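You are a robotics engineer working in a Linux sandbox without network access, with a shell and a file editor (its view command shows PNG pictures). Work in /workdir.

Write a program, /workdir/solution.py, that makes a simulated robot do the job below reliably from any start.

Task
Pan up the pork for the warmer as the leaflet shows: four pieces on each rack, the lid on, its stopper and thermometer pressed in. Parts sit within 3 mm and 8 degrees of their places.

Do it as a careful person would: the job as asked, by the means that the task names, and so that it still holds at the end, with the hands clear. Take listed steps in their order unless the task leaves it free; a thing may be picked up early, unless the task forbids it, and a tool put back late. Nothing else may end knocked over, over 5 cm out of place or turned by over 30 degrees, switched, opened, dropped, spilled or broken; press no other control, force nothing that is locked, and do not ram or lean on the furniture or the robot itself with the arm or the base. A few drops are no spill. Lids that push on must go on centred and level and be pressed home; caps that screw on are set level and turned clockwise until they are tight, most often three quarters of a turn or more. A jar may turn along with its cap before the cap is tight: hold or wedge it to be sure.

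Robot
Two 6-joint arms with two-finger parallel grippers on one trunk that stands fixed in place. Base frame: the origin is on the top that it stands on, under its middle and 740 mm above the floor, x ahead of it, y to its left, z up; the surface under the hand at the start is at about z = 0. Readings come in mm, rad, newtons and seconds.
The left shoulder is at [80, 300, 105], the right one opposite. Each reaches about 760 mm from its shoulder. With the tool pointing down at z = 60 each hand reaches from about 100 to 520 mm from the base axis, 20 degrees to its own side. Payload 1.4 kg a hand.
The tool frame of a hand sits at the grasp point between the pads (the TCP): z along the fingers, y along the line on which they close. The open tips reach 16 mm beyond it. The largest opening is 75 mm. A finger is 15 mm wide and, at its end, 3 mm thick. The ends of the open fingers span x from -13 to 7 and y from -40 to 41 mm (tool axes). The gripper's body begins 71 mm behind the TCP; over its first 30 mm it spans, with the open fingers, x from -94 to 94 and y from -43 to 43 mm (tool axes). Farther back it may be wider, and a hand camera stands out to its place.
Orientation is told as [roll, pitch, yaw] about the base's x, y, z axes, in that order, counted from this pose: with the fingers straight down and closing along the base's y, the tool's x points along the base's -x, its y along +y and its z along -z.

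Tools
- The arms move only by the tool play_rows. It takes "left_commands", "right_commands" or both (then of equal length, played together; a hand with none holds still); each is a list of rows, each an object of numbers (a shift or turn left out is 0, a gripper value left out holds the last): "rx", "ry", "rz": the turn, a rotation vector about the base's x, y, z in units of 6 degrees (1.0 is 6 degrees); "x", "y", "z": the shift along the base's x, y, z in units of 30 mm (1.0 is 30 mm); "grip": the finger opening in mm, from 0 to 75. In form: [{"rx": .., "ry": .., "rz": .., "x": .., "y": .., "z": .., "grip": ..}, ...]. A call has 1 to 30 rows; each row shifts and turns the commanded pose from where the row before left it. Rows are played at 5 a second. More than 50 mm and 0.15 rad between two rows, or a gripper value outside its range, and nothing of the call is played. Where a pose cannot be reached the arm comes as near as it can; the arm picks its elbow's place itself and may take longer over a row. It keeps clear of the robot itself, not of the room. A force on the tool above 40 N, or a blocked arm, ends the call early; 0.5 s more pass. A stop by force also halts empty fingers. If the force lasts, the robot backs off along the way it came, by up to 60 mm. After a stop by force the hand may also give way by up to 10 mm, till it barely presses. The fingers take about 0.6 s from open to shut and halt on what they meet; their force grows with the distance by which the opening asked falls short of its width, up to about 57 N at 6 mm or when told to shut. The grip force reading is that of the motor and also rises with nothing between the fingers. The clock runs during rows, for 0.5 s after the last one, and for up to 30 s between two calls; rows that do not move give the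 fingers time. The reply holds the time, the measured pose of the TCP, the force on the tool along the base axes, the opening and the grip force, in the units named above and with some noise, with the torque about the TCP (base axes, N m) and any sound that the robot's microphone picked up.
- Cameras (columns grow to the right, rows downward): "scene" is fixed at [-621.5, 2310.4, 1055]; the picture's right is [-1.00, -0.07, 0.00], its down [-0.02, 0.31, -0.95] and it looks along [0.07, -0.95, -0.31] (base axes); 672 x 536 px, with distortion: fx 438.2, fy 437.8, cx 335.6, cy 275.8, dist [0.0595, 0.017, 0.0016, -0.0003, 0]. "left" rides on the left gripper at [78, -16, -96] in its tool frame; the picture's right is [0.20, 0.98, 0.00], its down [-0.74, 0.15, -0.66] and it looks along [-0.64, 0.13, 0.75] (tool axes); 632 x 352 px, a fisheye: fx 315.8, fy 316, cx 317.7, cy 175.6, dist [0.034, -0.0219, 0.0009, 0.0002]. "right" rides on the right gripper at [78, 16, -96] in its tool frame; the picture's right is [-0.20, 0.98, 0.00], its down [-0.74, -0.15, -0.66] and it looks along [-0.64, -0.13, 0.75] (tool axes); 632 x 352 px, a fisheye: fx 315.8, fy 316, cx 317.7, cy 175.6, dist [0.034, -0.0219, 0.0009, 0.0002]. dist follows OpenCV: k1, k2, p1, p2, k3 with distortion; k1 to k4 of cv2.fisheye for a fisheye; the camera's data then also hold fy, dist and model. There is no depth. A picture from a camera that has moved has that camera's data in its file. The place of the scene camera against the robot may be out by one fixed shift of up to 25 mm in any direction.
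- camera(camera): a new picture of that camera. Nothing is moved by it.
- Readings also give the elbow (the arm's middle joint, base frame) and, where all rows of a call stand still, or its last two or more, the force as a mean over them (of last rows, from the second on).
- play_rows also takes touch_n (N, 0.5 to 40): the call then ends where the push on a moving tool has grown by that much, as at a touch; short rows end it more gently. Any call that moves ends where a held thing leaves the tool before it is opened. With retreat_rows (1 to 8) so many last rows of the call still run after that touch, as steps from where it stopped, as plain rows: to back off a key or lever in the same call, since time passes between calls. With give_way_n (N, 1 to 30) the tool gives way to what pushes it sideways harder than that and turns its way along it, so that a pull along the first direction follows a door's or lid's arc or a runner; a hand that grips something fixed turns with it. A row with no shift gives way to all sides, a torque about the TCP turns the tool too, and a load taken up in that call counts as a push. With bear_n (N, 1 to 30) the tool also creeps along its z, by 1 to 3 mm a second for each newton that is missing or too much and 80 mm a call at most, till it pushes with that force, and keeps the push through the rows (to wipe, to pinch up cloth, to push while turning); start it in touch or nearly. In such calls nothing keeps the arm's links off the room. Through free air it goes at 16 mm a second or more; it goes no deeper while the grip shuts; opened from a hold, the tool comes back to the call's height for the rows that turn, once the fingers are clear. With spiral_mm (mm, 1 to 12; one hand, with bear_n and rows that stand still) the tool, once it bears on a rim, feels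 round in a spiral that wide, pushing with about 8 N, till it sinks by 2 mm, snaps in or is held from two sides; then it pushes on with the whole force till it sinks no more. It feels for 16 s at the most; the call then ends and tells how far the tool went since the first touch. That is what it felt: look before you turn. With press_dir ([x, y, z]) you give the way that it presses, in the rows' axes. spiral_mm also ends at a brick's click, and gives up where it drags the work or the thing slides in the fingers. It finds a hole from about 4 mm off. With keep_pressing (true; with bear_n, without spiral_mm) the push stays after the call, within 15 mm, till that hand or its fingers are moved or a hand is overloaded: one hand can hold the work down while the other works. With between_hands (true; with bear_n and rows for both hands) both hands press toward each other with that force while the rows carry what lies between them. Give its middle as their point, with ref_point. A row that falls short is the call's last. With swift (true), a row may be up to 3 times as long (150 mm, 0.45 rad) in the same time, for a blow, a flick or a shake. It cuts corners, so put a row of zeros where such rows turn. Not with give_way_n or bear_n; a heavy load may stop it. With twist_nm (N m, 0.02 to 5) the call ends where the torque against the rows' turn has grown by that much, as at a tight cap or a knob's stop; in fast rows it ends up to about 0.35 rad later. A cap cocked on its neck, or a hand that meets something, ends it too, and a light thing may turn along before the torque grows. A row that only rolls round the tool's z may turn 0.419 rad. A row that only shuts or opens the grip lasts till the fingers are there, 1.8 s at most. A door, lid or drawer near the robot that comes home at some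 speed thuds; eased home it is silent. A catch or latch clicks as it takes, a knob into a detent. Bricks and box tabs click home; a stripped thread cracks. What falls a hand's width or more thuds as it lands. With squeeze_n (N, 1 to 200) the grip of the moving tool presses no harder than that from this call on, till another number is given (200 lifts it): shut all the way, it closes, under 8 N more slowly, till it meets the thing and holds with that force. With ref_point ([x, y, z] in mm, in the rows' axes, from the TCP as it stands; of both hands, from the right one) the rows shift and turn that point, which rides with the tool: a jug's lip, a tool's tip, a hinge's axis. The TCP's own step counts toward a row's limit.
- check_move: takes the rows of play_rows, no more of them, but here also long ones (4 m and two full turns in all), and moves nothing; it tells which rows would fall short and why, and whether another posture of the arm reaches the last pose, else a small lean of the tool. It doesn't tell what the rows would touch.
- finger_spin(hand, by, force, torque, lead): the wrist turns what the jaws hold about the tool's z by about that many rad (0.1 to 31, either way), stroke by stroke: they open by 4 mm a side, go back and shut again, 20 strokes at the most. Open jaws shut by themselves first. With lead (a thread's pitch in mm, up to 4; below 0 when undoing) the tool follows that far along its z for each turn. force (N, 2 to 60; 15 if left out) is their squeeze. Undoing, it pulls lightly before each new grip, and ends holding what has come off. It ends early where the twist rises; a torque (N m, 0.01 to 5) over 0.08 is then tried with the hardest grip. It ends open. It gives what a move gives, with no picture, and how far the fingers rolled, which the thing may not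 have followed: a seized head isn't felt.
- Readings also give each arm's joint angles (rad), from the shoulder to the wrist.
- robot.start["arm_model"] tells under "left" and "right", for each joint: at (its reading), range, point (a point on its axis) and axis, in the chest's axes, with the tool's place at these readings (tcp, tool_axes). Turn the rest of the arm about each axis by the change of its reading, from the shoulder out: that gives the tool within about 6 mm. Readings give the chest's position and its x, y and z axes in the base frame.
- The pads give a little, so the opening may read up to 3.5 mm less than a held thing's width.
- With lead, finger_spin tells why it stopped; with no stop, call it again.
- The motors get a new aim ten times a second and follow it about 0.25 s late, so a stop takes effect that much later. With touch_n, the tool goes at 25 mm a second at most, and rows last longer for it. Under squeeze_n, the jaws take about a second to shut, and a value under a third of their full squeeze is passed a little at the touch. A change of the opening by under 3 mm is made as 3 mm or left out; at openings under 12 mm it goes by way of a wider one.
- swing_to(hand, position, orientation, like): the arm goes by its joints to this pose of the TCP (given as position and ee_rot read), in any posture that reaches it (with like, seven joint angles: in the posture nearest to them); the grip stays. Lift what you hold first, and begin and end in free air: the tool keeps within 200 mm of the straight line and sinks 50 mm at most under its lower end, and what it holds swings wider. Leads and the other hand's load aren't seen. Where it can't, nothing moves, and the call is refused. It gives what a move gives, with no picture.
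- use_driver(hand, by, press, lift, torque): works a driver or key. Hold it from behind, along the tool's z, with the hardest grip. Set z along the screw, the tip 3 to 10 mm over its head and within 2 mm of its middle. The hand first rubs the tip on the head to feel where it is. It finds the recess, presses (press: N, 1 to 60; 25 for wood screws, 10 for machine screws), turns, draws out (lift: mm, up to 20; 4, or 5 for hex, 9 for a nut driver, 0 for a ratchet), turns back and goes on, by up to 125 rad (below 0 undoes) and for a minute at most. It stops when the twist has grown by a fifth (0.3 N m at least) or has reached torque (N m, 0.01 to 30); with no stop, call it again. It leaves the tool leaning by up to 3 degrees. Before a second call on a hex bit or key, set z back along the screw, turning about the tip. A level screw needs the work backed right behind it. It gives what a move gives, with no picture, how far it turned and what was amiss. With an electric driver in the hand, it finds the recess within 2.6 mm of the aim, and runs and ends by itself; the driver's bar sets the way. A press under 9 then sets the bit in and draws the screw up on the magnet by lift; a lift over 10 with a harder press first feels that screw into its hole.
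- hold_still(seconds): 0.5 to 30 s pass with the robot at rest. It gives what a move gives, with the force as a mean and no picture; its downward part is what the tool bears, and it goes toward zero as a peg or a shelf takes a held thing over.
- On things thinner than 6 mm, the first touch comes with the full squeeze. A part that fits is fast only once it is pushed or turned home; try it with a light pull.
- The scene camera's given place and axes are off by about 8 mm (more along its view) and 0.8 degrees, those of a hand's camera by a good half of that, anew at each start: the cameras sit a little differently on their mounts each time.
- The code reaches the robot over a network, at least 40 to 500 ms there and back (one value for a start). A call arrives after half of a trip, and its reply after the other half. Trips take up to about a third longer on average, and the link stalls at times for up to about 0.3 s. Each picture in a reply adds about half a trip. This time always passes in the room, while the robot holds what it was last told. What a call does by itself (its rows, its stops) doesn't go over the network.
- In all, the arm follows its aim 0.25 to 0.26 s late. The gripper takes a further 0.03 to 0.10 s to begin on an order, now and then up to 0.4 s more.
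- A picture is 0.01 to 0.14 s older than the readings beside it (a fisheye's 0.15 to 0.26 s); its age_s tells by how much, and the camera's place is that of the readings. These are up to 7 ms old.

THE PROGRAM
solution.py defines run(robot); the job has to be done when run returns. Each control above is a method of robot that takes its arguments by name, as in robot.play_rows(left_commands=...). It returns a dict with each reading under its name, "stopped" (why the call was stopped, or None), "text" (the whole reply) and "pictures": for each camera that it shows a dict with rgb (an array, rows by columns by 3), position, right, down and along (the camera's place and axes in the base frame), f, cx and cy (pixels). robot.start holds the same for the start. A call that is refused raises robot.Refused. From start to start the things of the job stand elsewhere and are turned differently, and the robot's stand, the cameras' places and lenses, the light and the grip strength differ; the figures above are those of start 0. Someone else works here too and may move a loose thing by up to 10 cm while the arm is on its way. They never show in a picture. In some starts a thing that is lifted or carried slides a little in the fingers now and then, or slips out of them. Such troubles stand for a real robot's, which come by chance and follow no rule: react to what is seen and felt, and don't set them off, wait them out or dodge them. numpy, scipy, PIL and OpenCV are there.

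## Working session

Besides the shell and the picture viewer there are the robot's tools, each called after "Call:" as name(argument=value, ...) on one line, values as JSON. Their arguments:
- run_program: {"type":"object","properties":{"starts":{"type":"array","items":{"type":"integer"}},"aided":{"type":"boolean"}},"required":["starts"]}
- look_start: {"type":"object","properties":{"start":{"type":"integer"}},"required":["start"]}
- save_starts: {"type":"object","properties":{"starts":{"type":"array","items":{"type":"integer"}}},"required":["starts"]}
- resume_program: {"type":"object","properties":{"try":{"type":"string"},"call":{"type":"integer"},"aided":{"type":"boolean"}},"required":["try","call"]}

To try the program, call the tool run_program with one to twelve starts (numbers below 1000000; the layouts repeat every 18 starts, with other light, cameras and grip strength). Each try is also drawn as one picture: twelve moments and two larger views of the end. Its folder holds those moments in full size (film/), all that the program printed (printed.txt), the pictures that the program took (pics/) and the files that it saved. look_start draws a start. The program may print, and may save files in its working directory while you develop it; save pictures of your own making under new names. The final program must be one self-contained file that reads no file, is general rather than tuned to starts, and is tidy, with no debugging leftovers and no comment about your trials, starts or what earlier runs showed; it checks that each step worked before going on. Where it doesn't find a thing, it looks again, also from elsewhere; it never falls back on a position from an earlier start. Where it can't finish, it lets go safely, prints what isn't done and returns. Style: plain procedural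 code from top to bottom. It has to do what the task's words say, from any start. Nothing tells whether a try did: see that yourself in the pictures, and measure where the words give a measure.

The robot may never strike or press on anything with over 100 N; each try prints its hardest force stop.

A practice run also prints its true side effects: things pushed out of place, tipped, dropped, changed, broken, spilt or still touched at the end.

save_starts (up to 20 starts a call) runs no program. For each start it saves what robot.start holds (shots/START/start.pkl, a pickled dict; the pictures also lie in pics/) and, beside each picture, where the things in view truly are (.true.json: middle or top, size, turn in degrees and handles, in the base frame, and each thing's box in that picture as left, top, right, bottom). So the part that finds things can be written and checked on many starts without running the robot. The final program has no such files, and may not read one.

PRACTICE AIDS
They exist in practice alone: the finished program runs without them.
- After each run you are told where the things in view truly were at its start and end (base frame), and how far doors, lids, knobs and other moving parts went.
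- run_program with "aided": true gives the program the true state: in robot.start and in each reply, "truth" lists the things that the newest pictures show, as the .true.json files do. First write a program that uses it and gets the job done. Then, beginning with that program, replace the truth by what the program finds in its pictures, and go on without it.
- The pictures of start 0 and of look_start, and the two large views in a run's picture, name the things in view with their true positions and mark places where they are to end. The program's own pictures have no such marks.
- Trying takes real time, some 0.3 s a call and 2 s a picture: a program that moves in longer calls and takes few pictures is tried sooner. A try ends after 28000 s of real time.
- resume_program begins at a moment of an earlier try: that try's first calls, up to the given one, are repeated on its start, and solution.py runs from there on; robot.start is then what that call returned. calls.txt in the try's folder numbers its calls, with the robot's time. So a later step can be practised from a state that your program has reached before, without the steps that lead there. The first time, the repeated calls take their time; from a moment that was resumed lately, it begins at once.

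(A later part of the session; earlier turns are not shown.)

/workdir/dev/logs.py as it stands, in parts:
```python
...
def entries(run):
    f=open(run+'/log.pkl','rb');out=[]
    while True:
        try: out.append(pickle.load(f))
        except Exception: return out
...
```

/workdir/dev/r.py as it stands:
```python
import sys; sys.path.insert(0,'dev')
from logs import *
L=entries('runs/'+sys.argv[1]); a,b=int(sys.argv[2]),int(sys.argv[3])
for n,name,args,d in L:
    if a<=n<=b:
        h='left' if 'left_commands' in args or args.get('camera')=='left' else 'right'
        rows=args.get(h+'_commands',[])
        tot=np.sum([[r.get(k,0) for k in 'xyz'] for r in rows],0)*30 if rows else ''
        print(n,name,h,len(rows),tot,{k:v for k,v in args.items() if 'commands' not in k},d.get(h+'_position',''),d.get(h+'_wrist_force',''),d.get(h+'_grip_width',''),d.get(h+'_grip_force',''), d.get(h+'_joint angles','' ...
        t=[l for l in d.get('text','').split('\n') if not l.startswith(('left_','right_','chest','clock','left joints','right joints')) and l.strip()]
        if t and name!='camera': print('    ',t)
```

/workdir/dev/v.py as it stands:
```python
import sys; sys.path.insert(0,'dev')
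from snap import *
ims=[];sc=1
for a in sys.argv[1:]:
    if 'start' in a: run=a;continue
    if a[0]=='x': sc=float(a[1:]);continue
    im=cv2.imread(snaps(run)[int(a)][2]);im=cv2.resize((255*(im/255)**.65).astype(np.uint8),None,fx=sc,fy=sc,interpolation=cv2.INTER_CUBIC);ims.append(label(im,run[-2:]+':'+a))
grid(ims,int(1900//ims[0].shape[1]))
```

```bash
cd /workdir; grep -n "PLAN\|PLACED\|INSPECT\|TEXT\|look" runs/008_start9/dev.txt | cut -c1-260 | head -70
```

```text
19:[42 76s] PLAN left lid 4 [618.  27.   0.] -> [203.  46.  58.]  cost 1.4 lean 50 tilt -14 cpu 47
21:[44 110s]   look lid!:0.2/0.29/3 | lid True err [ 0.1  0.3 -0.4] yaw 0.1 tilt 0/0
23:[47 114s]   look lid!:0.2/0.26/5 | lid False err [ 0.1  0.3 -0.4] yaw 0.1 tilt 0/0
24:[48 117s] PLAN left lid 4 [618.  27.   0.] -> [203.  46.  58.]  cost 1.4 lean 50 tilt -14 cpu 48
26:[50 118s]   look lid!:0.2/0.27/2 | lid False err [ 0.1  0.3 -0.4] yaw 0.1 tilt 0/0
27:[52 124s]   look lid:0.5/0.69/1 sto:0.4/0.91/0 | lid True err [-0.8  0.  -0.3] yaw -0.1 tilt 0/0
28:[52 124s] PLAN left lid 4 [618.  28.   0.] -> [203.  46.  58.]  cost 1.4 lean 50 tilt -14 cpu 48
30:[54 129s]   look lid!:0.2/0.31/3 | lid True err [-0.8  0.  -0.3] yaw -0.1 tilt 0/0
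32:[57 134s]   look lid!:0.2/0.26/6 | lid False err [-0.8  0.  -0.3] yaw -0.1 tilt 0/0
33:[58 136s] PLAN left lid 4 [618.  28.   0.] -> [203.  46.  58.]  cost 1.4 lean 50 tilt -14 cpu 49
35:[60 138s]   look lid!:0.2/0.25/3 | lid False err [-0.8  0.  -0.3] yaw -0.1 tilt 0/0
36:[62 142s]   look lid:0.2/0.87/1 sto:1.0/0.93/5 hol:0.6/0.80/1 por:1.0/0.70/1 | lid True err [-0.7  0.8 -0.3] yaw -0.1 tilt 0/0
37:[62 142s] PLAN left lid 4 [618.  27.   0.] -> [203.  46.  58.]  cost 1.4 lean 50 tilt -14 cpu 49
39:[64 147s]   look lid!:0.2/0.29/3 | lid True err [-0.7  0.8 -0.3] yaw -0.1 tilt 0/0
41:[67 152s]   look lid!:0.2/0.29/5 | lid True err [-0.7  0.8 -0.3] yaw -0.1 tilt 0/0
46:[73 162s]   look  | pan False err [ 0.2 -0.6 -0. ] yaw 0.3 tilt 0/0
49:[76 167s]   look  | None
54:[88 182s]   look lid!:0.2/0.19/1 | lid False err [ 1.1 -3.3  2.5] yaw -0.7 tilt 0/0
55:[88 182s] PLACED lid [0.8 0.  0.1] TRUE off [-1.1  2. ] z [55.0, 168.0] yaw 1 tilt 0
56:[90 188s]   look lid:0.5/0.65/3 por:0.4/0.89/0 por:1.0/0.72/2 | lid True err [ 0.7 -3.4  0. ] yaw -0.6 tilt 1/0
57:[90 188s] INSPECT lid 4 err [ 1.1 -3.3  2.5] yaw -0.7 tilt 0/0 => err [ 0.7 -3.4  0. ] yaw -0.6 tilt 1/0 [2.  2.5 0.7] TRUE off [-1.1  2. ] z [55.0, 168.0] yaw 1 tilt 0
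58:[90 188s] PLAN left stopper 15 [425. 115.  -2.] -> [202. -28. 125.]  cost 1.0 lean 24 tilt -0 cpu 51
59:[93 197s]   look low!:0.3/0.16/6 tal:0.2/0.46/2 sto:1.0/0.75/3 | stopper True err [ 3.1  0.3 -2.8] yaw 0.0 tilt 0/0
60:[96 201s]   look low!:0.2/0.45/11 sto:1.0/0.60/3 | stopper True err [ 3.3  0.5 -3.1] yaw 0.0 tilt 1/0
64:[102 214s]   look lid:0.2/0.67/5 por:0.3/0.67/1 por!:0.2/0.32/0 por:1.0/0.70/1 | lid True err [ 0.6 -2.9 -1.5] yaw -0.4 tilt 0/0
67:[105 218s]   look gra:0.2/0.54/4 por:0.6/0.82/1 | None
69:[110 242s]   TEXT None | ['the left tool went since the first touch: [0.4, -0.1, -0.2]'] [[-2.0, 3.0, 9.2]]
71:[114 247s]   look sto:0.8/0.77/3 por:0.2/0.60/1 | stopper True err [-0.9  3.2 -2.9] yaw 0.0 tilt 0/0
72:[114 247s] PLACED stopper [1.2 1.5 0.3] TRUE off [-0.7  0.3] z [126.0, 155.0] yaw -46 tilt 0
73:[114 247s] PLAN right thermometer 16 [ 561. -316.    1.] -> [205. 118. 107.]  cost 1.8 lean 28 tilt 2 cpu 52
74:[117 256s]   look the:1.0/0.66/4 hol:0.4/0.80/1 por:0.7/0.58/4 por:0.5/0.64/1 por:0.4/0.73/2 | thermometer True err [ 0.9 -1.4  0.6] yaw 0.0 tilt 5/0
75:[120 260s]   look the:1.0/0.71/9 hol:0.3/0.84/2 por:0.5/0.66/2 por:0.4/0.70/0 | thermometer True err [ 0.9 -1.2  0.7] yaw 0.0 tilt 3/0
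80:[126 273s]   look low:0.6/0.50/2 por:0.2/0.50/0 | lid True err [ 1.  -2.7 -2.3] yaw -0.4 tilt 0/0
83:[130 277s]   look low:0.5/0.52/1 | None
85:[134 288s]   TEXT stopped in row 10 (right hand): it sank and bears again, or is held from two sides; the commanded pose is now the measured one | ['the right tool went since the first touch: [-0.4, -0.5, -8.0]', 'heard: snap'] [[1.3, 1.0, 0.2]]
87:[138 292s]   look the:0.8/0.86/8 | thermometer True err [-1.5 -1.  -1.2] yaw 0.0 tilt 2/0
88:[138 292s] PLACED thermometer [0.7 3.2 2.1] TRUE off [-0.3 -0.3] z [112.0, 151.0] yaw -17 tilt 0
89:[138 292s] PLAN right thermometer 16 [205. 117. 111.] -> [206. 118. 107.]  cost 2.2 lean 26 tilt -1 cpu 53
90:[140 294s]   look sto:0.2/0.96/1 the:0.9/0.87/5 | thermometer True err [-2.2  0.9  0.1] yaw 0.0 tilt 2/0
91:[143 299s]   look low!:0.4/0.42/2 the:0.9/0.76/3 | thermometer True err [-2.5  1.8  0.1] yaw 0.0 tilt 2/0
96:[151 309s]   look low!:0.6/0.02/11 por!:0.2/0.00/0 | lid False err [-10.1  -0.5 -25.4] yaw -1.5 tilt 0/10
```

```bash
cd /workdir; grep -n "PLAN\|PLACED\|INSPECT\|TEXT\|look" runs/008_start4/dev.txt | cut -c1-200 | head -70; cat dev/logs.py
```

```text
19:[42 84s] PLAN left lid 4 [529. 247.   0.] -> [314. 267.  58.]  cost 0.5 lean 28 tilt -28 cpu 47
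20:[44 119s]   look lid:0.3/0.54/4 pan:0.4/0.57/3 | lid True err [ 0.7 -0.2 -0.3] yaw 0.4 tilt 0/0
22:[47 124s]   look lid!:0.2/0.24/1 pan:0.2/0.49/1 | lid False err [ 0.7 -0.2 -0.3] yaw 0.4 tilt 0/0
23:[48 127s] PLAN left lid 4 [529. 249.   0.] -> [314. 267.  58.]  cost 0.5 lean 28 tilt -28 cpu 48
24:[50 129s]   look lid:0.2/0.58/1 pan:0.4/0.58/1 | lid True err [ 1.7 -0.5 -0.2] yaw 0.5 tilt 0/0
26:[53 134s]   look lid!:0.2/0.28/1 pan:0.2/0.47/0 | lid False err [ 1.7 -0.5 -0.2] yaw 0.5 tilt 0/0
27:[54 137s] PLAN left lid 4 [530. 250.   0.] -> [314. 267.  58.]  cost 0.5 lean 28 tilt -28 cpu 48
28:[56 138s]   look lid:0.2/0.55/0 pan:0.4/0.59/1 | lid True err [ 1.8 -0.4 -0.2] yaw 0.6 tilt 0/0
30:[59 143s]   look lid!:0.2/0.28/1 pan:0.2/0.51/1 | lid False err [ 1.8 -0.4 -0.1] yaw 0.6 tilt 0/0
31:[60 146s] PLAN left lid 4 [530. 250.   0.] -> [314. 267.  58.]  cost 0.5 lean 28 tilt -28 cpu 49
32:[62 148s]   look lid:0.2/0.54/0 pan:0.4/0.58/1 | lid True err [ 2.  -0.5 -0.1] yaw 0.7 tilt 0/0
34:[65 153s]   look lid!:0.2/0.35/1 pan:0.2/0.48/0 | lid True err [ 2.  -0.5 -0.1] yaw 0.7 tilt 0/0
39:[69 161s]   look  | pan False err [ 0.2 -0.5 -0.3] yaw 0.1 tilt 0/0
42:[72 166s]   look  | None
46:[84 184s]   look lid:0.4/0.43/3 | lid True err [-1.3  1.5  2.9] yaw 0.3 tilt 1/0
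47:[84 184s] PLACED lid [6.3 0.8 1.1] TRUE off [-0.9 -3. ] z [55.0, 168.0] yaw -0 tilt 0
49:[86 187s]   look lid!:0.4/0.36/13 por:0.7/0.69/1 | lid True err [-1.3  1.5  2.9] yaw 0.3 tilt 1/0
50:[86 187s] INSPECT lid 4 err [-1.3  1.5  2.9] yaw 0.3 tilt 1/0 => err [ 1.3 -1.5  2.9] yaw 0.3 tilt 1/0 [6.3 0.8 1.1] TRUE off [-0.9 -3. ] z [55.0, 168.0] yaw -0 tilt 0
51:[86 187s] PLAN left lid 4 [314. 264.  58.] -> [315. 270.  58.]  cost 0.5 lean 28 tilt 27 cpu 50
52:[88 194s]   look lid:0.2/0.57/17 | lid True err [-1.8 -1.   1.6] yaw 0.3 tilt 1/0
53:[91 199s]   look lid:0.2/0.44/8 por:0.5/0.67/2 | lid True err [-3.  -0.8  1.2] yaw 0.4 tilt 1/0
58:[95 204s]   look  | pan False err [ 2.1 -1.  -0.3] yaw 0.1 tilt 0/0
61:[98 210s]   look por:0.7/0.68/2 | None
65:[111 228s]   look lid:0.2/0.61/9 | lid True err [-5.9  0.5 -3.1] yaw -0.1 tilt 3/1
66:[111 228s] PLACED lid [1.5 3.1 3.3] TRUE off [-2.9 -4.1] z [55.0, 174.0] yaw -0 tilt 1
67:[113 232s]   look lid:0.3/0.44/23 | lid True err [-3.2 -0.2  0.1] yaw -0.0 tilt 2/1
68:[113 232s] INSPECT lid 4 err [-5.9  0.5 -3.1] yaw -0.1 tilt 3/1 => err [-3.2 -0.2  0.1] yaw -0.0 tilt 2/1 [4.5 0.  2.3] TRUE off [-2.9 -4.1] z [55.0, 174.0] yaw -0 tilt 1
69:[113 232s] PLAN left lid 4 [315. 266.  58.] -> [314. 270.  58.]  cost 0.6 lean 27 tilt 26 cpu 50
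70:[115 235s]   look lid:0.2/0.49/5 | lid True err [-3.6 -0.9 -0.2] yaw 0.4 tilt 2/1
71:[118 240s]   look lid:0.2/0.43/5 por:0.6/0.71/2 | lid True err [-4.6 -1.2 -0.4] yaw 0.6 tilt 2/1
76:[126 252s]   look  | pan False err [ 3.7 -0.9 -0.4] yaw 0.1 tilt 0/0
79:[129 257s]   look  | None
83:[140 273s]   look lid:0.2/0.66/8 | lid True err [-5.5  1.6 -2. ] yaw 0.1 tilt 2/0
84:[140 273s] PLACED lid [1.  4.1 2.1] TRUE off [-1.9 -2.1] z [55.0, 168.0] yaw -0 tilt 0
85:[142 280s]   look lid:0.3/0.54/8 por:0.3/0.80/2 por:1.0/0.66/1 | lid True err [-4.1  0.9 -0.3] yaw 0.0 tilt 2/0
86:[142 280s] INSPECT lid 4 err [-5.5  1.6 -2. ] yaw 0.1 tilt 2/0 => err [-4.1  0.9 -0.3] yaw 0.0 tilt 2/0 [2.3 2.4 1.5] TRUE off [-1.9 -2.1] z [55.0, 168.0] yaw -0 tilt 0
87:[142 280s] PLAN left stopper 15 [606.  30.  -0.] -> [320. 341. 124.]  cost 2.1 lean 41 tilt 0 cpu 51
88:[144 286s]   look sto:1.0/0.52/3 the:1.0/0.73/5 hol:0.6/0.79/12 | stopper True err [ 1.4  4.9 -2.2] yaw -0.0 tilt 1/0
89:[147 291s]   look sto:1.0/0.53/7 the:0.9/0.65/3 hol:0.6/0.70/16 | stopper True err [ 3.1  4.1 -3.1] yaw -0.0 tilt 0/0
93:[155 306s]   look tal:0.5/0.64/1 lid:0.3/0.48/4 | lid True err [-3.9  0.6 -1.3] yaw 0.1 tilt 2/0
96:[159 311s]   look tal:0.5/0.64/1 lid:0.3/0.42/2 | None
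98:[164 337s]   TEXT None | ['the left tool went since the first touch: [0.3, -0.1, -1.6]'] [[-2.6, -0.8, 9.9]]
100:[168 342s]   look tal!:0.7/0.31/1 lid!:0.3/0.18/3 sto:0.8/0.55/1 por:0.3/0.62/2 | stopper True err [ 7.3  0.7 -2.6] yaw -0.0 tilt 1/0
101:[168 342s] PLACED stopper [7.5 0.9 1.9] TRUE off [ 0.3 -0.4] z [126.0, 155.0] yaw -10 tilt 0
102:[168 342s] PLAN left stopper 15 [326. 340. 124.] -> [319. 342. 123.]  cost 1.9 lean 29 tilt -0 cpu 52
103:[170 345s]   look tal:0.9/0.55/1 lid!:0.3/0.30/5 sto:0.9/0.80/8 | stopper True err [ 2.7  3.  -2.2] yaw -0.0 tilt 0/0
104:[173 350s]   look tal:0.7/0.52/1 lid:0.2/0.41/2 sto:0.9/0.75/1 | stopper True err [ 2.7  2.9 -2.5] yaw -0.0 tilt 0/0
108:[177 356s]   look tal:1.0/0.50/1 lid:0.3/0.52/2 | lid True err [-3.8  1.3 -1.6] yaw -0.0 tilt 1/0
111:[180 360s]   look tal:1.0/0.50/0 lid!:0.3/0.39/1 | None
113:[185 385s]   TEXT None | ['the left tool went since the first touch: [0.0, 0.4, -0.8]'] [[-3.7, -1.1, 9.3]]
115:[189 390s]   look tal:1.0/0.46/1 lid!:0.3/0.30/2 sto:0.9/0.72/1 | stopper True err [ 3.3  1.9 -3.1] yaw -0.0 tilt 0/0
116:[189 390s] PLACED stopper [1.9 0.5 0.9] TRUE off [0.2 0.3] z [126.0, 155.0] yaw 1 tilt 0
117:[189 390s] PLAN right thermometer 16 [ 654. -156.   -0.] -> [314. 195. 108.]  cost 2.7 lean 44 tilt -2 cpu 53
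118:[192 399s]   look the:1.0/0.63/2 | thermometer True err [ 1.3  2.3 -0.4] yaw -0.0 tilt 4/0
120:[195 404s]   look the!:1.0/0.00/0 | thermometer False err [ -6.6 -80.6  -0.4] yaw 0.0 tilt 4/180
121:[196 407s] PLAN right thermometer 16 [ 653. -156.   -1.] -> [314. 195. 108.]  cost 2.7 lean 44 tilt -3 cpu 53
123:[198 409s]   look the!:1.0/0.04/9 | thermometer False err [ -6.6 -80.6  -0.4] yaw 0.0 tilt 4/180
125:[200 413s]   look the!:1.0/0.01/2 hol:0.3/0.83/2 the:1.0/0.91/4 | thermometer True err [-6.  -0.5 -7.1] yaw 0.0 tilt 0/180
126:[200 413s] PLAN right thermometer 16 [653. -75.  -7.] -> [314. 195. 108.]  cost 2.9 lean 44 tilt -0 cpu 54
128:[202 417s]   look the!:1.0/0.10/11 hol:0.4/0.50/1 | thermometer False err [-6.  -0.5 -7.1] yaw 0.0 tilt 0/180
129:[204 422s]   look the:1.0/0.94/7 hol:0.2/0.63/2 | thermometer True err [ -2.3   3.1 -13.3] yaw 0.0 tilt 0/180
130:[204 422s] PLAN right thermometer 16 [657. -71. -14.] -> [314. 195. 108.]  cost 2.9 lean 44 tilt -0 cpu 54
132:[206 427s]   look the!:1.0/0.07/1 hol!:0.2/0.22/1 | thermometer False err [ -2.3   3.1 -13.3] yaw 0.0 tilt 0/180
133:[208 432s]   look the:1.0/0.95/0 hol:0.7/0.63/2 por:0.3/0.58/1 | thermometer True err [ -1.9   3.3 -13.9] yaw 0.0 tilt 0/180
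134:[208 432s] PLAN right thermometer 16 [657. -71. -14.] -> [314. 195. 108.]  cost 2.9 lean 44 tilt -0 cpu 54
135:[210 437s]   look the:1.0/0.57/18 hol:0.3/0.39/1 | thermometer True err [ -1.1   2.4 -19.9] yaw 0.0 tilt 2/180
137:[213 442s]   look the!:1.0/0.24/5 hol!:0.2/-1.09/3 | thermometer False err [ -1.1   2.4 -19.9] yaw 0.0 tilt 2/180
138:[214 445s] PLAN right thermometer 16 [659. -72. -20.] -> [314. 195. 108.]  cost 3.4 lean 42 tilt -1 cpu 55
140:[216 446s]   look the!:1.0/0.55/2 hol:0.4/0.50/0 | thermometer True err [ -1.1   2.4 -19.9] yaw 0.0 tilt 2/180
142:[219 451s]   look the!:1.0/0.44/3 hol!:0.2/-0.10/0 the:0.6/0.88/2 | thermometer True err [-80.8 102.1  -5.2] yaw 0.0 tilt 1/180
import pickle,glob,numpy as np,cv2,os,json
np.set_printoptions(precision=2,suppress=True,linewidth=200)
def entries(run):
    f=open(run+'/log.pkl','rb');out=[]
    while True:
        try: out.append(pickle.load(f))
        except Exception: return out
def shots(run):
    """camera shots of a logged run: dicts with hand, joints, opening, rgb, truth"""
    out=[];L=entries(run);files=sorted(f for f in glob.glob(run+'/pics/*t.png') if '/000_' not in f);k=0
    for n,name,args,d in L:
        if 'left_position' in d: prev=d
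        if name=='camera':
            h=args['camera']
            if h=='scene': continue
            out.append(dict(hand=h,joints=np.delete(prev[h+'_joint angles'],2),opening=prev[h+'_grip_width'],rgb=cv2.imread(files[k])[...,::-1].copy(),truth=d.get('truth',[]),n=n,file=files[k],prev=prev));k+=1
    return out
def truth(run):
    """union of all true things seen early in the run"""
    T=[]
    for n,name,args,d in entries(run):
        for t in d.get('truth',[]):
            if not any(t['name']==u['name'] and (t['name']!='pork piece' or np.hypot(*(np.array(t['centre'][:2])-u['centre'][:2]))<25) for u in T): T.append(t)
    return T
def grid(ims,cols,out='v/a.jpg',q=92):
    H=max(i.shape[0] for i in ims);W=max(i.shape[1] for i in ims)
    ims=[cv2.copyMakeBorder(i,0,H-i.shape[0],0,W-i.shape[1],0) for i in ims]
    while len(ims)%cols: ims.append(np.zeros_like(ims[0]))
    cv2.imwrite(out,np.vstack([np.hstack(ims[i:i+cols]) for i in range(0,len(ims),cols)]),[1,q])
```

```bash
cd /workdir; python3 dev/v.py 008_start4 118 120 123 125 129 133 135 137 142; python3 - <<'E'
import sys; sys.path.insert(0,'dev')
from logs import *
for n,name,a,d in entries('runs/008_start4'):
    for t in d.get('truth',[]):
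        if 'thermo' in t['name'] and n>100: print(n,t['centre'],t['size'],t['tilt'],t.get('foot_top_z'))
E
python3 dev/r.py 008_start4 116 122
```

```text
101 [660.0, -154.0, 19.0] [42.0, 42.0, 38.0] 0 [0.0, 39.0]
102 [660.0, -154.0, 19.0] [42.0, 42.0, 38.0] 0 [0.0, 39.0]
103 [660.0, -154.0, 19.0] [42.0, 42.0, 38.0] 0 [0.0, 39.0]
104 [660.0, -154.0, 19.0] [42.0, 42.0, 38.0] 0 [0.0, 39.0]
105 [660.0, -154.0, 19.0] [42.0, 42.0, 38.0] 0 [0.0, 39.0]
106 [660.0, -154.0, 19.0] [42.0, 42.0, 38.0] 0 [0.0, 39.0]
107 [660.0, -154.0, 19.0] [42.0, 42.0, 38.0] 0 [0.0, 39.0]
108 [660.0, -154.0, 19.0] [42.0, 42.0, 38.0] 0 [0.0, 39.0]
109 [660.0, -154.0, 19.0] [42.0, 42.0, 38.0] 0 [0.0, 39.0]
110 [660.0, -154.0, 19.0] [42.0, 42.0, 38.0] 0 [0.0, 39.0]
126 [660.0, -154.0, 19.0] [42.0, 42.0, 38.0] 0 [0.0, 39.0]
127 [660.0, -154.0, 19.0] [42.0, 42.0, 38.0] 0 [0.0, 39.0]
128 [660.0, -154.0, 19.0] [42.0, 42.0, 38.0] 0 [0.0, 39.0]
129 [660.0, -154.0, 19.0] [42.0, 42.0, 38.0] 0 [0.0, 39.0]
130 [660.0, -154.0, 19.0] [42.0, 42.0, 38.0] 0 [0.0, 39.0]
131 [660.0, -154.0, 19.0] [42.0, 42.0, 38.0] 0 [0.0, 39.0]
132 [660.0, -154.0, 19.0] [42.0, 42.0, 38.0] 0 [0.0, 39.0]
133 [660.0, -154.0, 19.0] [42.0, 42.0, 38.0] 0 [0.0, 39.0]
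134 [660.0, -154.0, 19.0] [42.0, 42.0, 38.0] 0 [0.0, 39.0]
135 [660.0, -154.0, 19.0] [42.0, 42.0, 38.0] 0 [0.0, 39.0]
136 [660.0, -154.0, 19.0] [42.0, 42.0, 38.0] 0 [0.0, 39.0]
137 [660.0, -154.0, 19.0] [42.0, 42.0, 38.0] 0 [0.0, 39.0]
138 [660.0, -154.0, 19.0] [42.0, 42.0, 38.0] 0 [0.0, 39.0]
139 [660.0, -154.0, 19.0] [42.0, 42.0, 38.0] 0 [0.0, 39.0]
142 [660.0, -154.0, 19.0] [42.0, 42.0, 38.0] 0 [0.0, 39.0]
143 [660.0, -154.0, 19.0] [42.0, 42.0, 38.0] 0 [0.0, 39.0]
144 [660.0, -154.0, 19.0] [42.0, 42.0, 38.0] 0 [0.0, 39.0]
145 [660.0, -154.0, 19.0] [42.0, 42.0, 38.0] 0 [0.0, 39.0]
146 [660.0, -154.0, 19.0] [42.0, 42.0, 38.0] 0 [0.0, 39.0]
147 [660.0, -154.0, 19.0] [42.0, 42.0, 38.0] 0 [0.0, 39.0]
148 [660.0, -154.0, 19.0] [42.0, 42.0, 38.0] 0 [0.0, 39.0]
149 [660.0, -154.0, 19.0] [42.0, 42.0, 38.0] 0 [0.0, 39.0]
150 [660.0, -154.0, 19.0] [42.0, 42.0, 38.0] 0 [0.0, 39.0]
151 [660.0, -154.0, 19.0] [42.0, 42.0, 38.0] 0 [0.0, 39.0]
152 [660.0, -154.0, 19.0] [42.0, 42.0, 38.0] 0 [0.0, 39.0]
153 [660.0, -154.0, 19.0] [42.0, 42.0, 38.0] 0 [0.0, 39.0]
154 [660.0, -154.0, 19.0] [42.0, 42.0, 38.0] 0 [0.0, 39.0]
155 [660.0, -154.0, 19.0] [42.0, 42.0, 38.0] 0 [0.0, 39.0]
156 [660.0, -154.0, 19.0] [42.0, 42.0, 38.0] 0 [0.0, 39.0]
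157 [660.0, -154.0, 19.0] [42.0, 42.0, 38.0] 0 [0.0, 39.0]
158 [660.0, -154.0, 19.0] [42.0, 42.0, 38.0] 0 [0.0, 39.0]
159 [660.0, -154.0, 19.0] [42.0, 42.0, 38.0] 0 [0.0, 39.0]
160 [660.0, -154.0, 19.0] [42.0, 42.0, 38.0] 0 [0.0, 39.0]
161 [660.0, -154.0, 19.0] [42.0, 42.0, 38.0] 0 [0.0, 39.0]
162 [660.0, -154.0, 19.0] [42.0, 42.0, 38.0] 0 [0.0, 39.0]
163 [660.0, -154.0, 19.0] [42.0, 42.0, 38.0] 0 [0.0, 39.0]
164 [660.0, -154.0, 19.0] [42.0, 42.0, 38.0] 0 [0.0, 39.0]
165 [660.0, -154.0, 19.0] [42.0, 42.0, 38.0] 0 [0.0, 39.0]
166 [660.0, -154.0, 19.0] [42.0, 42.0, 38.0] 0 [0.0, 39.0]
167 [660.0, -154.0, 19.0] [42.0, 42.0, 38.0] 0 [0.0, 39.0]
170 [660.0, -154.0, 19.0] [42.0, 42.0, 38.0] 0 [0.0, 39.0]
171 [660.0, -154.0, 19.0] [42.0, 42.0, 38.0] 0 [0.0, 39.0]
172 [660.0, -154.0, 19.0] [42.0, 42.0, 38.0] 0 [0.0, 39.0]
173 [660.0, -154.0, 19.0] [42.0, 42.0, 38.0] 0 [0.0, 39.0]
174 [660.0, -154.0, 19.0] [42.0, 42.0, 38.0] 0 [0.0, 39.0]
175 [660.0, -154.0, 19.0] [42.0, 42.0, 38.0] 0 [0.0, 39.0]
176 [660.0, -154.0, 19.0] [42.0, 42.0, 38.0] 0 [0.0, 39.0]
177 [660.0, -154.0, 19.0] [42.0, 42.0, 38.0] 0 [0.0, 39.0]
178 [660.0, -154.0, 19.0] [42.0, 42.0, 38.0] 0 [0.0, 39.0]
179 [660.0, -154.0, 19.0] [42.0, 42.0, 38.0] 0 [0.0, 39.0]
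180 [660.0, -154.0, 19.0] [42.0, 42.0, 38.0] 0 [0.0, 39.0]
181 [660.0, -154.0, 19.0] [42.0, 42.0, 38.0] 0 [0.0, 39.0]
182 [660.0, -154.0, 19.0] [42.0, 42.0, 38.0] 0 [0.0, 39.0]
183 [660.0, -154.0, 19.0] [42.0, 42.0, 38.0] 0 [0.0, 39.0]
184 [660.0, -154.0, 19.0] [42.0, 42.0, 38.0] 0 [0.0, 39.0]
185 [660.0, -154.0, 19.0] [42.0, 42.0, 38.0] 0 [0.0, 39.0]
186 [660.0, -154.0, 19.0] [42.0, 42.0, 38.0] 0 [0.0, 39.0]
187 [660.0, -154.0, 19.0] [42.0, 42.0, 38.0] 0 [0.0, 39.0]
188 [660.0, -154.0, 19.0] [42.0, 42.0, 38.0] 0 [0.0, 39.0]
189 [660.0, -154.0, 19.0] [42.0, 42.0, 38.0] 0 [0.0, 39.0]
190 [660.0, -154.0, 19.0] [42.0, 42.0, 38.0] 0 [0.0, 39.0]
191 [660.0, -154.0, 19.0] [42.0, 42.0, 38.0] 0 [0.0, 39.0]
192 [660.0, -154.0, 19.0] [42.0, 42.0, 38.0] 0 [0.0, 39.0]
193 [667.0, -71.0, 19.0] [42.0, 42.0, 38.0] 180 [0.0, 39.0]
194 [667.0, -71.0, 19.0] [42.0, 42.0, 38.0] 180 [0.0, 39.0]
195 [667.0, -71.0, 19.0] [42.0, 42.0, 38.0] 180 [0.0, 39.0]
196 [667.0, -71.0, 19.0] [42.0, 42.0, 38.0] 180 [0.0, 39.0]
197 [667.0, -71.0, 19.0] [42.0, 42.0, 38.0] 180 [0.0, 39.0]
198 [667.0, -71.0, 19.0] [42.0, 42.0, 38.0] 180 [0.0, 39.0]
199 [667.0, -71.0, 19.0] [42.0, 42.0, 38.0] 180 [0.0, 39.0]
200 [667.0, -71.0, 19.0] [42.0, 42.0, 38.0] 180 [0.0, 39.0]
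201 [667.0, -71.0, 19.0] [42.0, 42.0, 38.0] 180 [0.0, 39.0]
202 [667.0, -71.0, 19.0] [42.0, 42.0, 38.0] 180 [0.0, 39.0]
203 [667.0, -71.0, 19.0] [42.0, 42.0, 38.0] 180 [0.0, 39.0]
204 [667.0, -71.0, 19.0] [42.0, 42.0, 38.0] 180 [0.0, 39.0]
205 [667.0, -71.0, 19.0] [42.0, 42.0, 38.0] 180 [0.0, 39.0]
206 [667.0, -71.0, 19.0] [42.0, 42.0, 38.0] 180 [0.0, 39.0]
207 [667.0, -71.0, 19.0] [42.0, 42.0, 38.0] 180 [0.0, 39.0]
208 [667.0, -71.0, 19.0] [42.0, 42.0, 38.0] 180 [0.0, 39.0]
209 [667.0, -71.0, 19.0] [42.0, 42.0, 38.0] 180 [0.0, 39.0]
210 [667.0, -71.0, 19.0] [42.0, 42.0, 38.0] 180 [0.0, 39.0]
211 [667.0, -71.0, 19.0] [42.0, 42.0, 38.0] 180 [0.0, 39.0]
212 [667.0, -71.0, 19.0] [42.0, 42.0, 38.0] 180 [0.0, 39.0]
213 [667.0, -71.0, 19.0] [42.0, 42.0, 38.0] 180 [0.0, 39.0]
214 [667.0, -71.0, 19.0] [42.0, 42.0, 38.0] 180 [0.0, 39.0]
215 [667.0, -71.0, 19.0] [42.0, 42.0, 38.0] 180 [0.0, 39.0]
216 [667.0, -71.0, 19.0] [42.0, 42.0, 38.0] 180 [0.0, 39.0]
217 [667.0, -71.0, 19.0] [42.0, 42.0, 38.0] 180 [0.0, 39.0]
218 [667.0, -71.0, 19.0] [42.0, 42.0, 38.0] 180 [0.0, 39.0]
219 [667.0, -71.0, 19.0] [42.0, 42.0, 38.0] 180 [0.0, 39.0]
220 [667.0, -71.0, 19.0] [42.0, 42.0, 38.0] 180 [0.0, 39.0]
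221 [667.0, -71.0, 19.0] [42.0, 42.0, 38.0] 180 [0.0, 39.0]
222 [667.0, -71.0, 19.0] [42.0, 42.0, 38.0] 180 [0.0, 39.0]
223 [667.0, -71.0, 19.0] [42.0, 42.0, 38.0] 180 [0.0, 39.0]
224 [667.0, -71.0, 19.0] [42.0, 42.0, 38.0] 180 [0.0, 39.0]
225 [667.0, -71.0, 19.0] [42.0, 42.0, 38.0] 180 [0.0, 39.0]
226 [667.0, -71.0, 19.0] [42.0, 42.0, 38.0] 180 [0.0, 39.0]
227 [667.0, -71.0, 19.0] [42.0, 42.0, 38.0] 180 [0.0, 39.0]
228 [667.0, -71.0, 19.0] [42.0, 42.0, 38.0] 180 [0.0, 39.0]
229 [667.0, -71.0, 19.0] [42.0, 42.0, 38.0] 180 [0.0, 39.0]
230 [667.0, -71.0, 19.0] [42.0, 42.0, 38.0] 180 [0.0, 39.0]
231 [667.0, -71.0, 19.0] [42.0, 42.0, 38.0] 180 [0.0, 39.0]
116 play_rows left 5 [ 10.03 -16.45 -32.47] {} [309.8, 272.2, 193.6] [-0.2, 0.8, 0.1] 43.5 0.1 
117 play_rows left 6 [ 14.83  -6.81 -27.01] {'touch_n': 20} [324.4, 265.6, 166.3] [0.1, 1.1, -0.2] 43.5 0.1 
118 camera left 0  {'camera': 'left'}     
119 play_rows left 3 [-0.07  1.05  0.36] {} [325.0, 265.8, 165.7] [-0.5, 0.2, -0.3] 43.5 0.1 
120 play_rows left 3 [-0.75  1.57  0.37] {} [324.9, 267.5, 166.3] [0.6, 0.3, 0.5] 43.5 0.0 
121 play_rows left 3 [-0.7   1.21 -0.67] {} [324.3, 268.9, 165.5] [0.0, -0.4, -0.6] 43.5 0.1 
122 play_rows left 3 [-0.03 -0.93  0.57] {} [324.0, 268.7, 164.7] [0.9, 0.1, -0.8] 43.5 0.0 Traceback (most recent call last):
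  File "/workdir/dev/v.py", line 7, in <module>
    im=cv2.imread(snaps(run)[int(a)][2]);im=cv2.resize((255*(im/255)**.65).astype(np.uint8),None,fx=sc,fy=sc,interpolation=cv2.INTER_CUBIC);ims.append(label(im,run[-2:]+':'+a))
                  ~~~~~~~~~~^^^^^^^^
KeyError: 120
```

```bash
cd /workdir; python3 dev/v.py 008_start4 192 195 198 200 204 208 210 213 219; python3 dev/r.py 008_start4 190 196 | cut -c1-220; python3 - <<'E'
import sys; sys.path.insert(0,'dev')
from logs import *
last=None
for n,name,a,d in entries('runs/008_start4'):
    for t in d.get('truth',[]):
        if 'thermo' in t['name'] and (t['centre'],t['tilt'])!=last: print(n,t['centre'],t['tilt'],t.get('foot_top_z')); last=(t['centre'],t['tilt'])
E
tail -5 runs/008_start4/printed.txt; ls runs/008_start4
```

```text
190 play_rows left 12 [-146.28  182.42   89.76] {} [121.5, 526.4, 274.3] [0.6, 0.0, -0.2] 39.7 0.0 
191 play_rows right 19 [ 471.55  378.9  -178.04] {} [593.7, -147.7, 97.2] [-0.5, 0.4, -0.6] 58.0 0.1 
192 camera right 0  {'camera': 'right'}     
193 play_rows right 5 [ 34.58   0.1  -18.87] {} [629.5, -146.6, 79.7] [-1.0, 0.2, 0.3] 58.0 0.1 
194 play_rows right 6 [ 20.17  -4.31 -23.4 ] {'touch_n': 20} [648.5, -151.5, 54.0] [-2.8, -0.9, -0.8] 58.0 0.0 
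195 camera right 0  {'camera': 'right'}     
196 play_rows right 7 [-55.81   1.85  36.51] {} [593.0, -151.8, 84.8] [2.4, 2.1, 0.5] 58.0 0.0 
0 [660.0, -154.0, 19.0] 0 [0.0, 39.0]
193 [667.0, -71.0, 19.0] 180 [0.0, 39.0]
calls.txt
dev.txt
film
film.png
log.pkl
pics
printed.txt
solution.py
```

View /workdir/v/a.jpg

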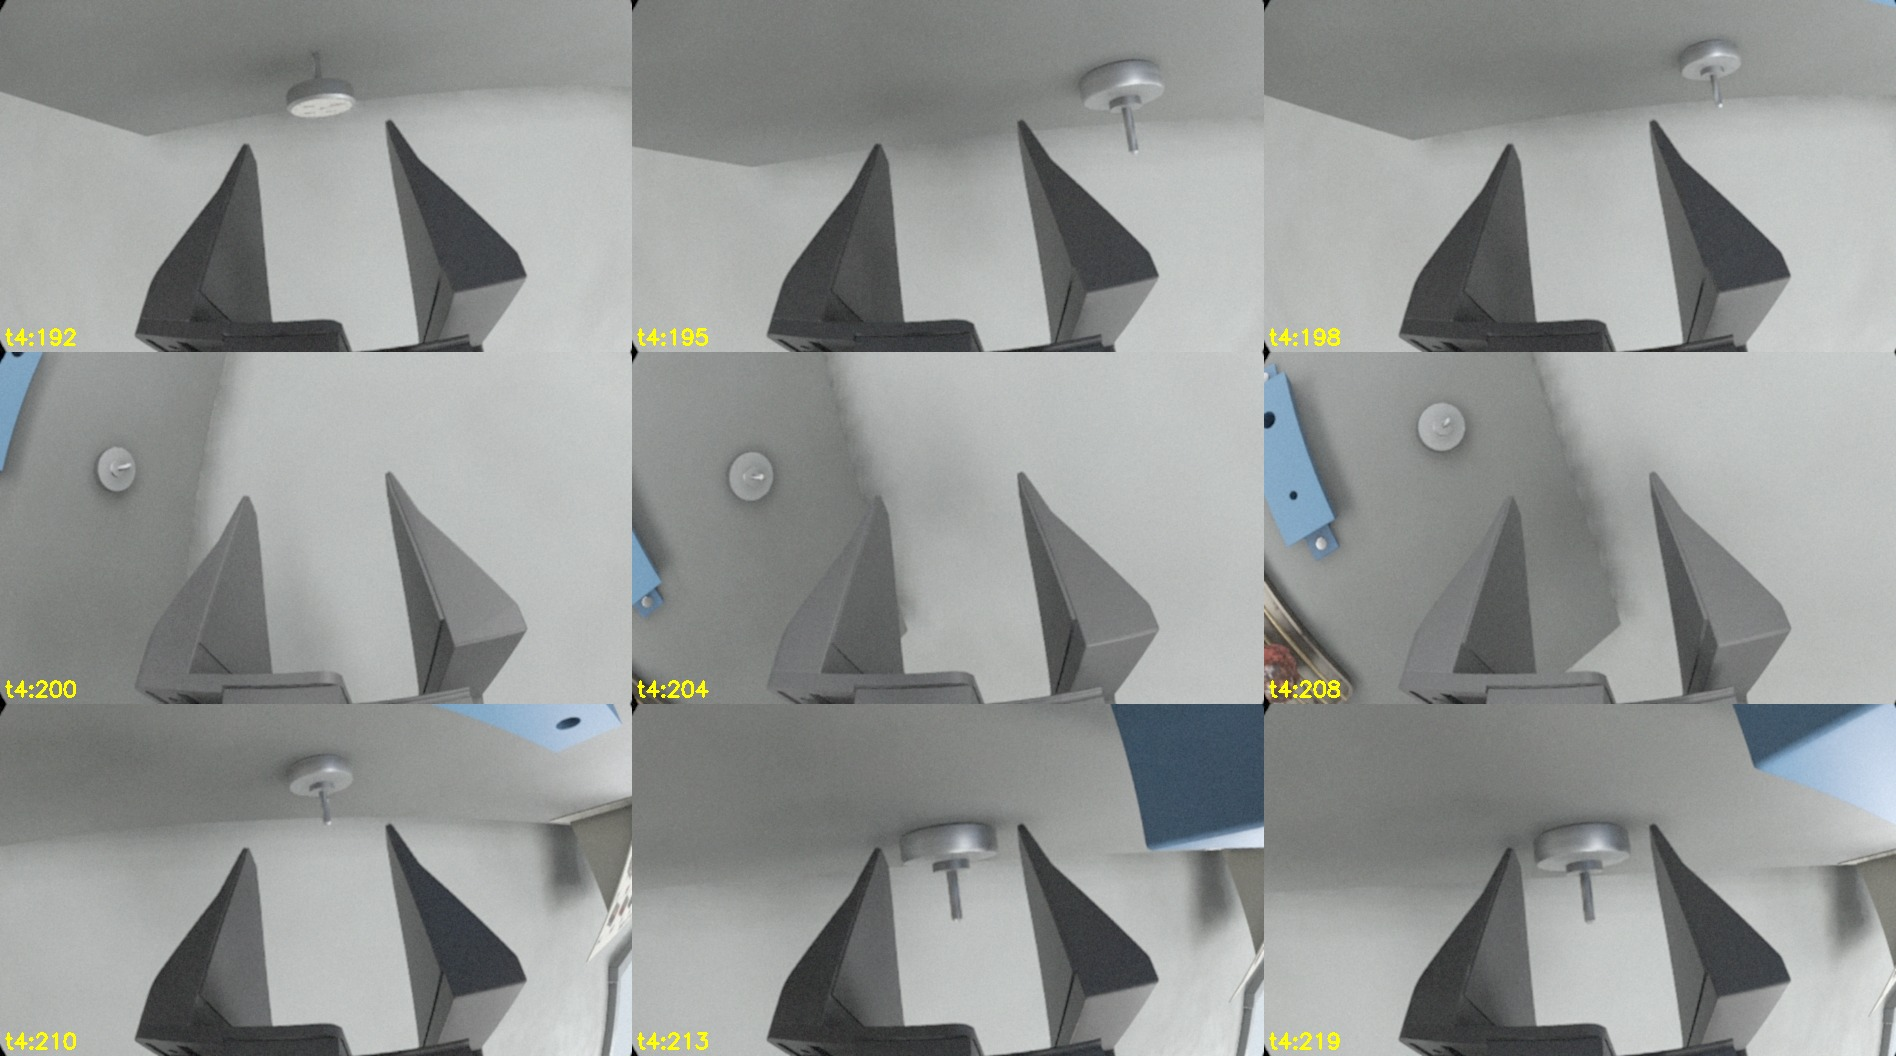

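```bash
cd /workdir; cat > dev/moves.py <<'E'
# things that jump between two calls without being held
import sys; sys.path.insert(0,'dev')
from logs import *
for run in sys.argv[1:]:
    state={};out=[];pos={}
    for n,name,a,d in entries(run):
        for h in ('left','right'):
            if h+'_position' in d: pos[h]=(np.array(d[h+'_position']),d[h+'_grip_width'])
        if name=='camera' and False: continue
        for t in d.get('truth',[]):
            key=t.get('id',t['name']) if t['name']!='pork piece' else None
            if key is None: continue
            c=np.array(t['centre'])
            if key in state and np.linalg.norm(c-state[key][0])>8:
                near=min(np.linalg.norm(p-state[key][0]) for p,g in pos.values())
                if state[key][0][2]<62 and abs(c[2]-state[key][0][2])<8: out.append(f"{n}({state[key][1]}) {d.get('clock','')} {key} {state[key][0]}->{c} tilt {t['tilt']} hand {near:.0f}")
            state[key]=(c,n)
    print(run,out)
E
python3 dev/moves.py runs/007* runs/008* runs/006* runs/005* runs/004* | cut -c1-400; python3 - <<'E'
import sys; sys.path.insert(0,'dev')
from logs import *
L=entries('runs/008_start4');print([t for t in L[193][3]['truth']])
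E
grep -h FOLLOW runs/007*/dev.txt runs/008*/dev.txt | cut -c1-150 | head -30
```

```text
runs/007_start15 []
runs/007_start4 []
runs/007_start9 []
runs/008_start13 []
runs/008_start2 []
runs/008_start4 ['193(192) 401.6 pan thermometer [ 660. -154.   19.]->[667. -71.  19.] tilt 180 hand 68']
runs/008_start9 []
runs/006_start0 []
runs/006_start1 []
runs/006_start12 []
runs/006_start14 []
runs/006_start16 []
runs/006_start17 []
runs/006_start2 []
runs/006_start3 []
runs/006_start5 []
runs/006_start6 []
runs/006_start7 []
runs/006_start9 []
[{'name': 'small roaster pan', 'centre': [319.0, 266.0, 30.0], 'size': [316.0, 184.0, 60.0], 'yaw': -92.0, 'tilt': 0, 'foot_top_z': [0.0, 60.0]}, {'name': 'low pan rack', 'centre': [205.0, 690.0, 21.0], 'size': [272.0, 125.0, 41.0], 'yaw': -110.0, 'tilt': 0, 'foot_top_z': [0.0, 41.0]}, {'name': 'tall pan rack', 'centre': [432.0, 593.0, 47.0], 'size': [272.0, 152.0, 93.0], 'yaw': -82.0, 'tilt': 0, 'foot_top_z': [0.0, 93.0]}, {'name': 'pork piece', 'centre': [256.0, 10.0, 38.0], 'size': [101.0, 44.0, 40.0], 'yaw': 9.0, 'tilt': 0, 'foot_top_z': [18.0, 58.0]}, {'name': 'pork piece', 'centre': [264.0, -65.0, 38.0], 'size': [101.0, 44.0, 40.0], 'yaw': 2.0, 'tilt': 0, 'foot_top_z': [18.0, 58.0]}, {'name': 'pork piece', 'centre': [158.0, -42.0, 20.0], 'size': [101.0, 44.0, 40.0], 'yaw': -90.0, 'tilt': 0, 'foot_top_z': [0.0, 40.0]}, {'name': 'pork piece', 'centre': [253.0, -211.0, 38.0], 'size': [101.0, 44.0, 40.0], 'yaw': -179.0, 'tilt': 0, 'foot_top_z': [18.0, 58.0]}, {'name': 'pork piece', 'centre': [391.0, 25.0, 38.0], 'size': [101.0, 44.0, 40.0], 'yaw': 3.0, 'tilt': 0, 'foot_top_z': [18.0, 58.0]}, {'name': 'pork piece', 'centre': [399.0, -51.0, 38.0], 'size': [101.0, 44.0, 40.0], 'yaw': 10.0, 'tilt': 0, 'foot_top_z': [18.0, 58.0]}, {'name':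 'pork piece', 'centre': [419.0, -156.0, 38.0], 'size': [101.0, 44.0, 40.0], 'yaw': 151.0, 'tilt': 0, 'foot_top_z': [18.0, 58.0]}, {'name': 'pork piece', 'centre': [385.0, -306.0, 20.0], 'size': [101.0, 44.0, 40.0], 'yaw': -8.0, 'tilt': 0, 'foot_top_z': [0.0, 40.0]}, {'name': 'domed pan lid', 'centre': [321.0, 264.0, 112.0], 'size': [314.0, 182.0, 113.0], 'yaw': -92.0, 'tilt': 0, 'foot_top_z': [55.0, 168.0], 'handles': [[321.0, 264.0, 160.0]]}, {'name': 'vent stopper', 'centre': [324.0, 338.0, 141.0], 'size': [26.0, 26.0, 29.0], 'yaw': -91.0, 'tilt': 0, 'foot_top_z': [126.0, 155.0]}, {'name': 'pan thermometer', 'centre': [667.0, -71.0, 19.0], 'size': [42.0, 42.0, 38.0], 'yaw': 93.0, 'tilt': 180, 'foot_top_z': [0.0, 39.0]}, {'name': 'cooling grate', 'centre': [335.0, -96.0, 9.0], 'size': [304.0, 280.0, 18.0], 'yaw': -84.0, 'tilt': 0, 'foot_top_z': [0.0, 18.0]}]
[51 118s]   FOLLOW pork 7 True [-58.1  65.2  78.9] err [ 59.8 -64.1  78.9] yaw 2.0 tilt 2/0
[69 142s]   FOLLOW pork 12 True [-8.5  0.3 -0.7] err [-2.4  1.  -0.5] yaw 3.0 tilt 14/0
[80 158s]   FOLLOW pork 7 True [ 54.  -62.3 -76.5] err [ 2.9 -3.9  2.6] yaw -2.6 tilt 2/0
[99 181s]   FOLLOW pork 12 False [0. 0. 0.] err [-3.1  0.5  0.3] yaw 1.8 tilt 1/0
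[112 199s]   FOLLOW tall rack 3 False [0. 0. 0.] err [ 0.4 -0.7 -0.3] yaw 0.2 tilt 0/0
[152 247s]   FOLLOW pork 13 False [0. 0. 0.] err [-7.6  0.1 -0. ] yaw 0.1 tilt 0/0
[183 284s]   FOLLOW pork 7 False [0. 0. 0.] err [ 0.7  1.1 -0.2] yaw 0.9 tilt 1/0
[195 298s]   FOLLOW pork 7 False [0. 0. 0.] err [ 0.7  1.  -0.1] yaw 0.9 tilt 1/0
[210 313s]   FOLLOW pork 12 True [-6.6  0.6  1.8] err [-6.4  0.   2.1] yaw 2.5 tilt 13/0
[244 352s]   FOLLOW pork 12 False [0. 0. 0.] err [-4.3 -0.4  0.2] yaw 1.0 tilt 1/0
[280 399s]   FOLLOW tall rack 3 False [0. 0. 0.] err [-0.4 -0.9 -0.3] yaw 0.1 tilt 0/0
[290 410s]   FOLLOW tall rack 3 False [0. 0. 0.] err [-0.4 -0.7 -0.3] yaw 0.2 tilt 0/0
[290 410s]   FOLLOW pork 11 False [0. 0. 0.] err [-0.6  1.1 -0.3] yaw 0.3 tilt 0/0
[305 432s]   FOLLOW pork 13 False [0. 0. 0.] err [-1.5 -0.2  1.4] yaw 1.9 tilt 1/0
[52 138s]   FOLLOW pan 0 False [0. 0. 0.] err [-0.2 -0.6 -0.1] yaw -0.0 tilt 0/0
[68 161s]   FOLLOW pork 13 True [-7.2 -1.5 -0.2] err [-4.3  2.9  0.6] yaw 3.1 tilt 13/0
[82 184s]   FOLLOW tall rack 3 False [0. 0. 0.] err [ 1.8  1.4 -0.3] yaw 0.5 tilt 0/0
[97 205s]   FOLLOW pork 12 True [ -2.4 -13.2  11.5] err [ 4.9 12.5 11.2] yaw -0.1 tilt 2/0
[111 228s]   FOLLOW tall rack 3 False [0. 0. 0.] err [ 0.8 -0.5 -0.3] yaw 0.3 tilt 0/0
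[123 244s]   FOLLOW tall rack 3 False [0. 0. 0.] err [ 0.7 -0.6 -0.3] yaw 0.3 tilt 0/0
[139 272s]   FOLLOW tall rack 3 False [0. 0. 0.] err [ 1.7  1.1 -0.3] yaw 0.5 tilt 0/0
[152 289s]   FOLLOW tall rack 3 False [0. 0. 0.] err [ 1.5  0.4 -0.3] yaw 0.4 tilt 0/0
[157 298s]   FOLLOW pork 11 True [-2.8 -1.8 -3.8] err [-2.2 -0.3 -3.5] yaw 1.7 tilt 12/0
[222 397s]   FOLLOW pork 14 False [0. 0. 0.] err [-1.9  0.2  1.2] yaw 1.7 tilt 1/0
[233 411s]   FOLLOW pork 11 False [0. 0. 0.] err [-2.3  1.2  1.1] yaw 0.7 tilt 2/0
[263 462s]   FOLLOW grate 1 False [0. 0. 0.] err [-1.1 -1.6  0.2] yaw 0.2 tilt 0/0
[98 182s]   FOLLOW pork 10 True [-8.  -0.4 -0.8] err [ 2.8 -0.7 -0.9] yaw -0.5 tilt 12/0
[126 222s]   FOLLOW pork 10 True [-7.1  0.9  1.2] err [ 3.9 -1.1  0.8] yaw 1.8 tilt 12/0
[235 379s]   FOLLOW stopper 15 False [0. 0. 0.] err [ 1.6  0.6 -0.2] yaw 0.0 tilt 1/0
[240 387s]   FOLLOW tall rack 3 False [0. 0. 0.] err [-0.3 -1.1 -0.3] yaw -0.5 tilt 0/0Traceback (most recent call last):
  File "/workdir/dev/moves.py", line 6, in <module>
    for n,name,a,d in entries(run):
        ^^^^^^^^^^
ValueError: too many values to unpack (expected 4)
```

```bash
cd /workdir; cat > dev/moves.py <<'E'
# things that jump between two calls without being held
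import sys; sys.path.insert(0,'dev')
from logs import *
for run in sys.argv[1:]:
    prev=None;out=[];pos={}
    for e in entries(run):
        if len(e)!=4: break
        n,name,a,d=e
        for h in ('left','right'):
            if h+'_position' in d: pos[h]=(np.array(d[h+'_position']),d[h+'_grip_width'],d[h+'_grip_force'])
        T=d.get('truth',[])
        if prev and len(T)==len(prev):
            for t,u in zip(T,prev):
                c,b=np.array(t['centre']),np.array(u['centre'])
                held=any(np.linalg.norm(p-c)<90 and f>2 for p,g,f in pos.values())
                if t['name']==u['name'] and (np.linalg.norm(c-b)>6 or abs(t['tilt']-u['tilt'])>12) and not held:
                    out.append(f"{n} {d.get('clock','')}s {t['name']} {b}->{c} tilt {u['tilt']}->{t['tilt']} yaw {u['yaw']}->{t['yaw']} hand {min(np.linalg.norm(p-b) for p,g,f in pos.values()):.0f}")
        if T: prev=T
    print(run,*out[:8],sep='\n   ')
E
python3 dev/moves.py runs/007* runs/008* | cut -c1-200;  python3 - <<'E'
import sys; sys.path.insert(0,'dev')
from logs import *
L=entries('runs/008_start4');print([len(e[3].get('truth',[])) for e in L][:60])
E
```

```text
runs/007_start15
   120 208.1s pork piece [319. 279.  40.]->[320. 279.  33.] tilt 10->0 yaw -1.0->-1.0 hand 5
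   149 243.9s pork piece [322. 136.  43.]->[325. 136.  33.] tilt 16->0 yaw 0.0->0.0 hand 6
   175 275.1s pork piece [318. 279.  39.]->[319. 279.  33.] tilt 9->0 yaw 0.0->0.0 hand 4
   330 465.7s pork piece [ 581. -173.   20.]->[ 573. -173.   20.] tilt 0->0 yaw 53.0->52.0 hand 47
runs/007_start4
   178 330.1s pork piece [318. 159.  40.]->[320. 159.  33.] tilt 11->0 yaw -1.0->-1.0 hand 5
   257 450.2s pork piece [306. 227.  93.]->[307. 227.  85.] tilt 8->0 yaw 179.0->179.0 hand 5
runs/007_start9
   232 376.0s pork piece [193. 148.  45.]->[194. 148.  33.] tilt 8->0 yaw -179.0->-179.0 hand 9
runs/008_start13
   121 256.5s vent stopper [273.  92. 148.]->[265.  91. 149.] tilt 3->29 yaw -41.0->-46.0 hand 11
runs/008_start2
   125 223.4s domed pan lid [229. 230. 122.]->[232. 230. 112.] tilt 0->0 yaw -89.0->-89.0 hand 111
runs/008_start4
   193 401.6s pan thermometer [ 660. -154.   19.]->[667. -71.  19.] tilt 0->180 yaw -102.0->93.0 hand 68
runs/008_start9
   149 307.7s vent stopper [195. -31. 141.]->[192. -39. 152.] tilt 0->7 yaw 44.0->43.0 hand 136
   150 309.2s vent stopper [192. -39. 152.]->[199. -24. 150.] tilt 7->11 yaw 43.0->45.0 hand 153
[16, 15, 14, 14, 14, 14, 15, 15, 15, 15, 15, 15, 15, 15, 15, 15, 15, 15, 15, 15, 14, 14, 14, 14, 13, 14, 14, 13, 14, 14, 14, 15, 15, 15, 15, 15, 14, 14, 15, 14, 14, 14, 14, 16, 15, 15, 15, 15, 15, 15, 15, 15, 15, 15, 15, 15, 15, 15, 15, 15]
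```

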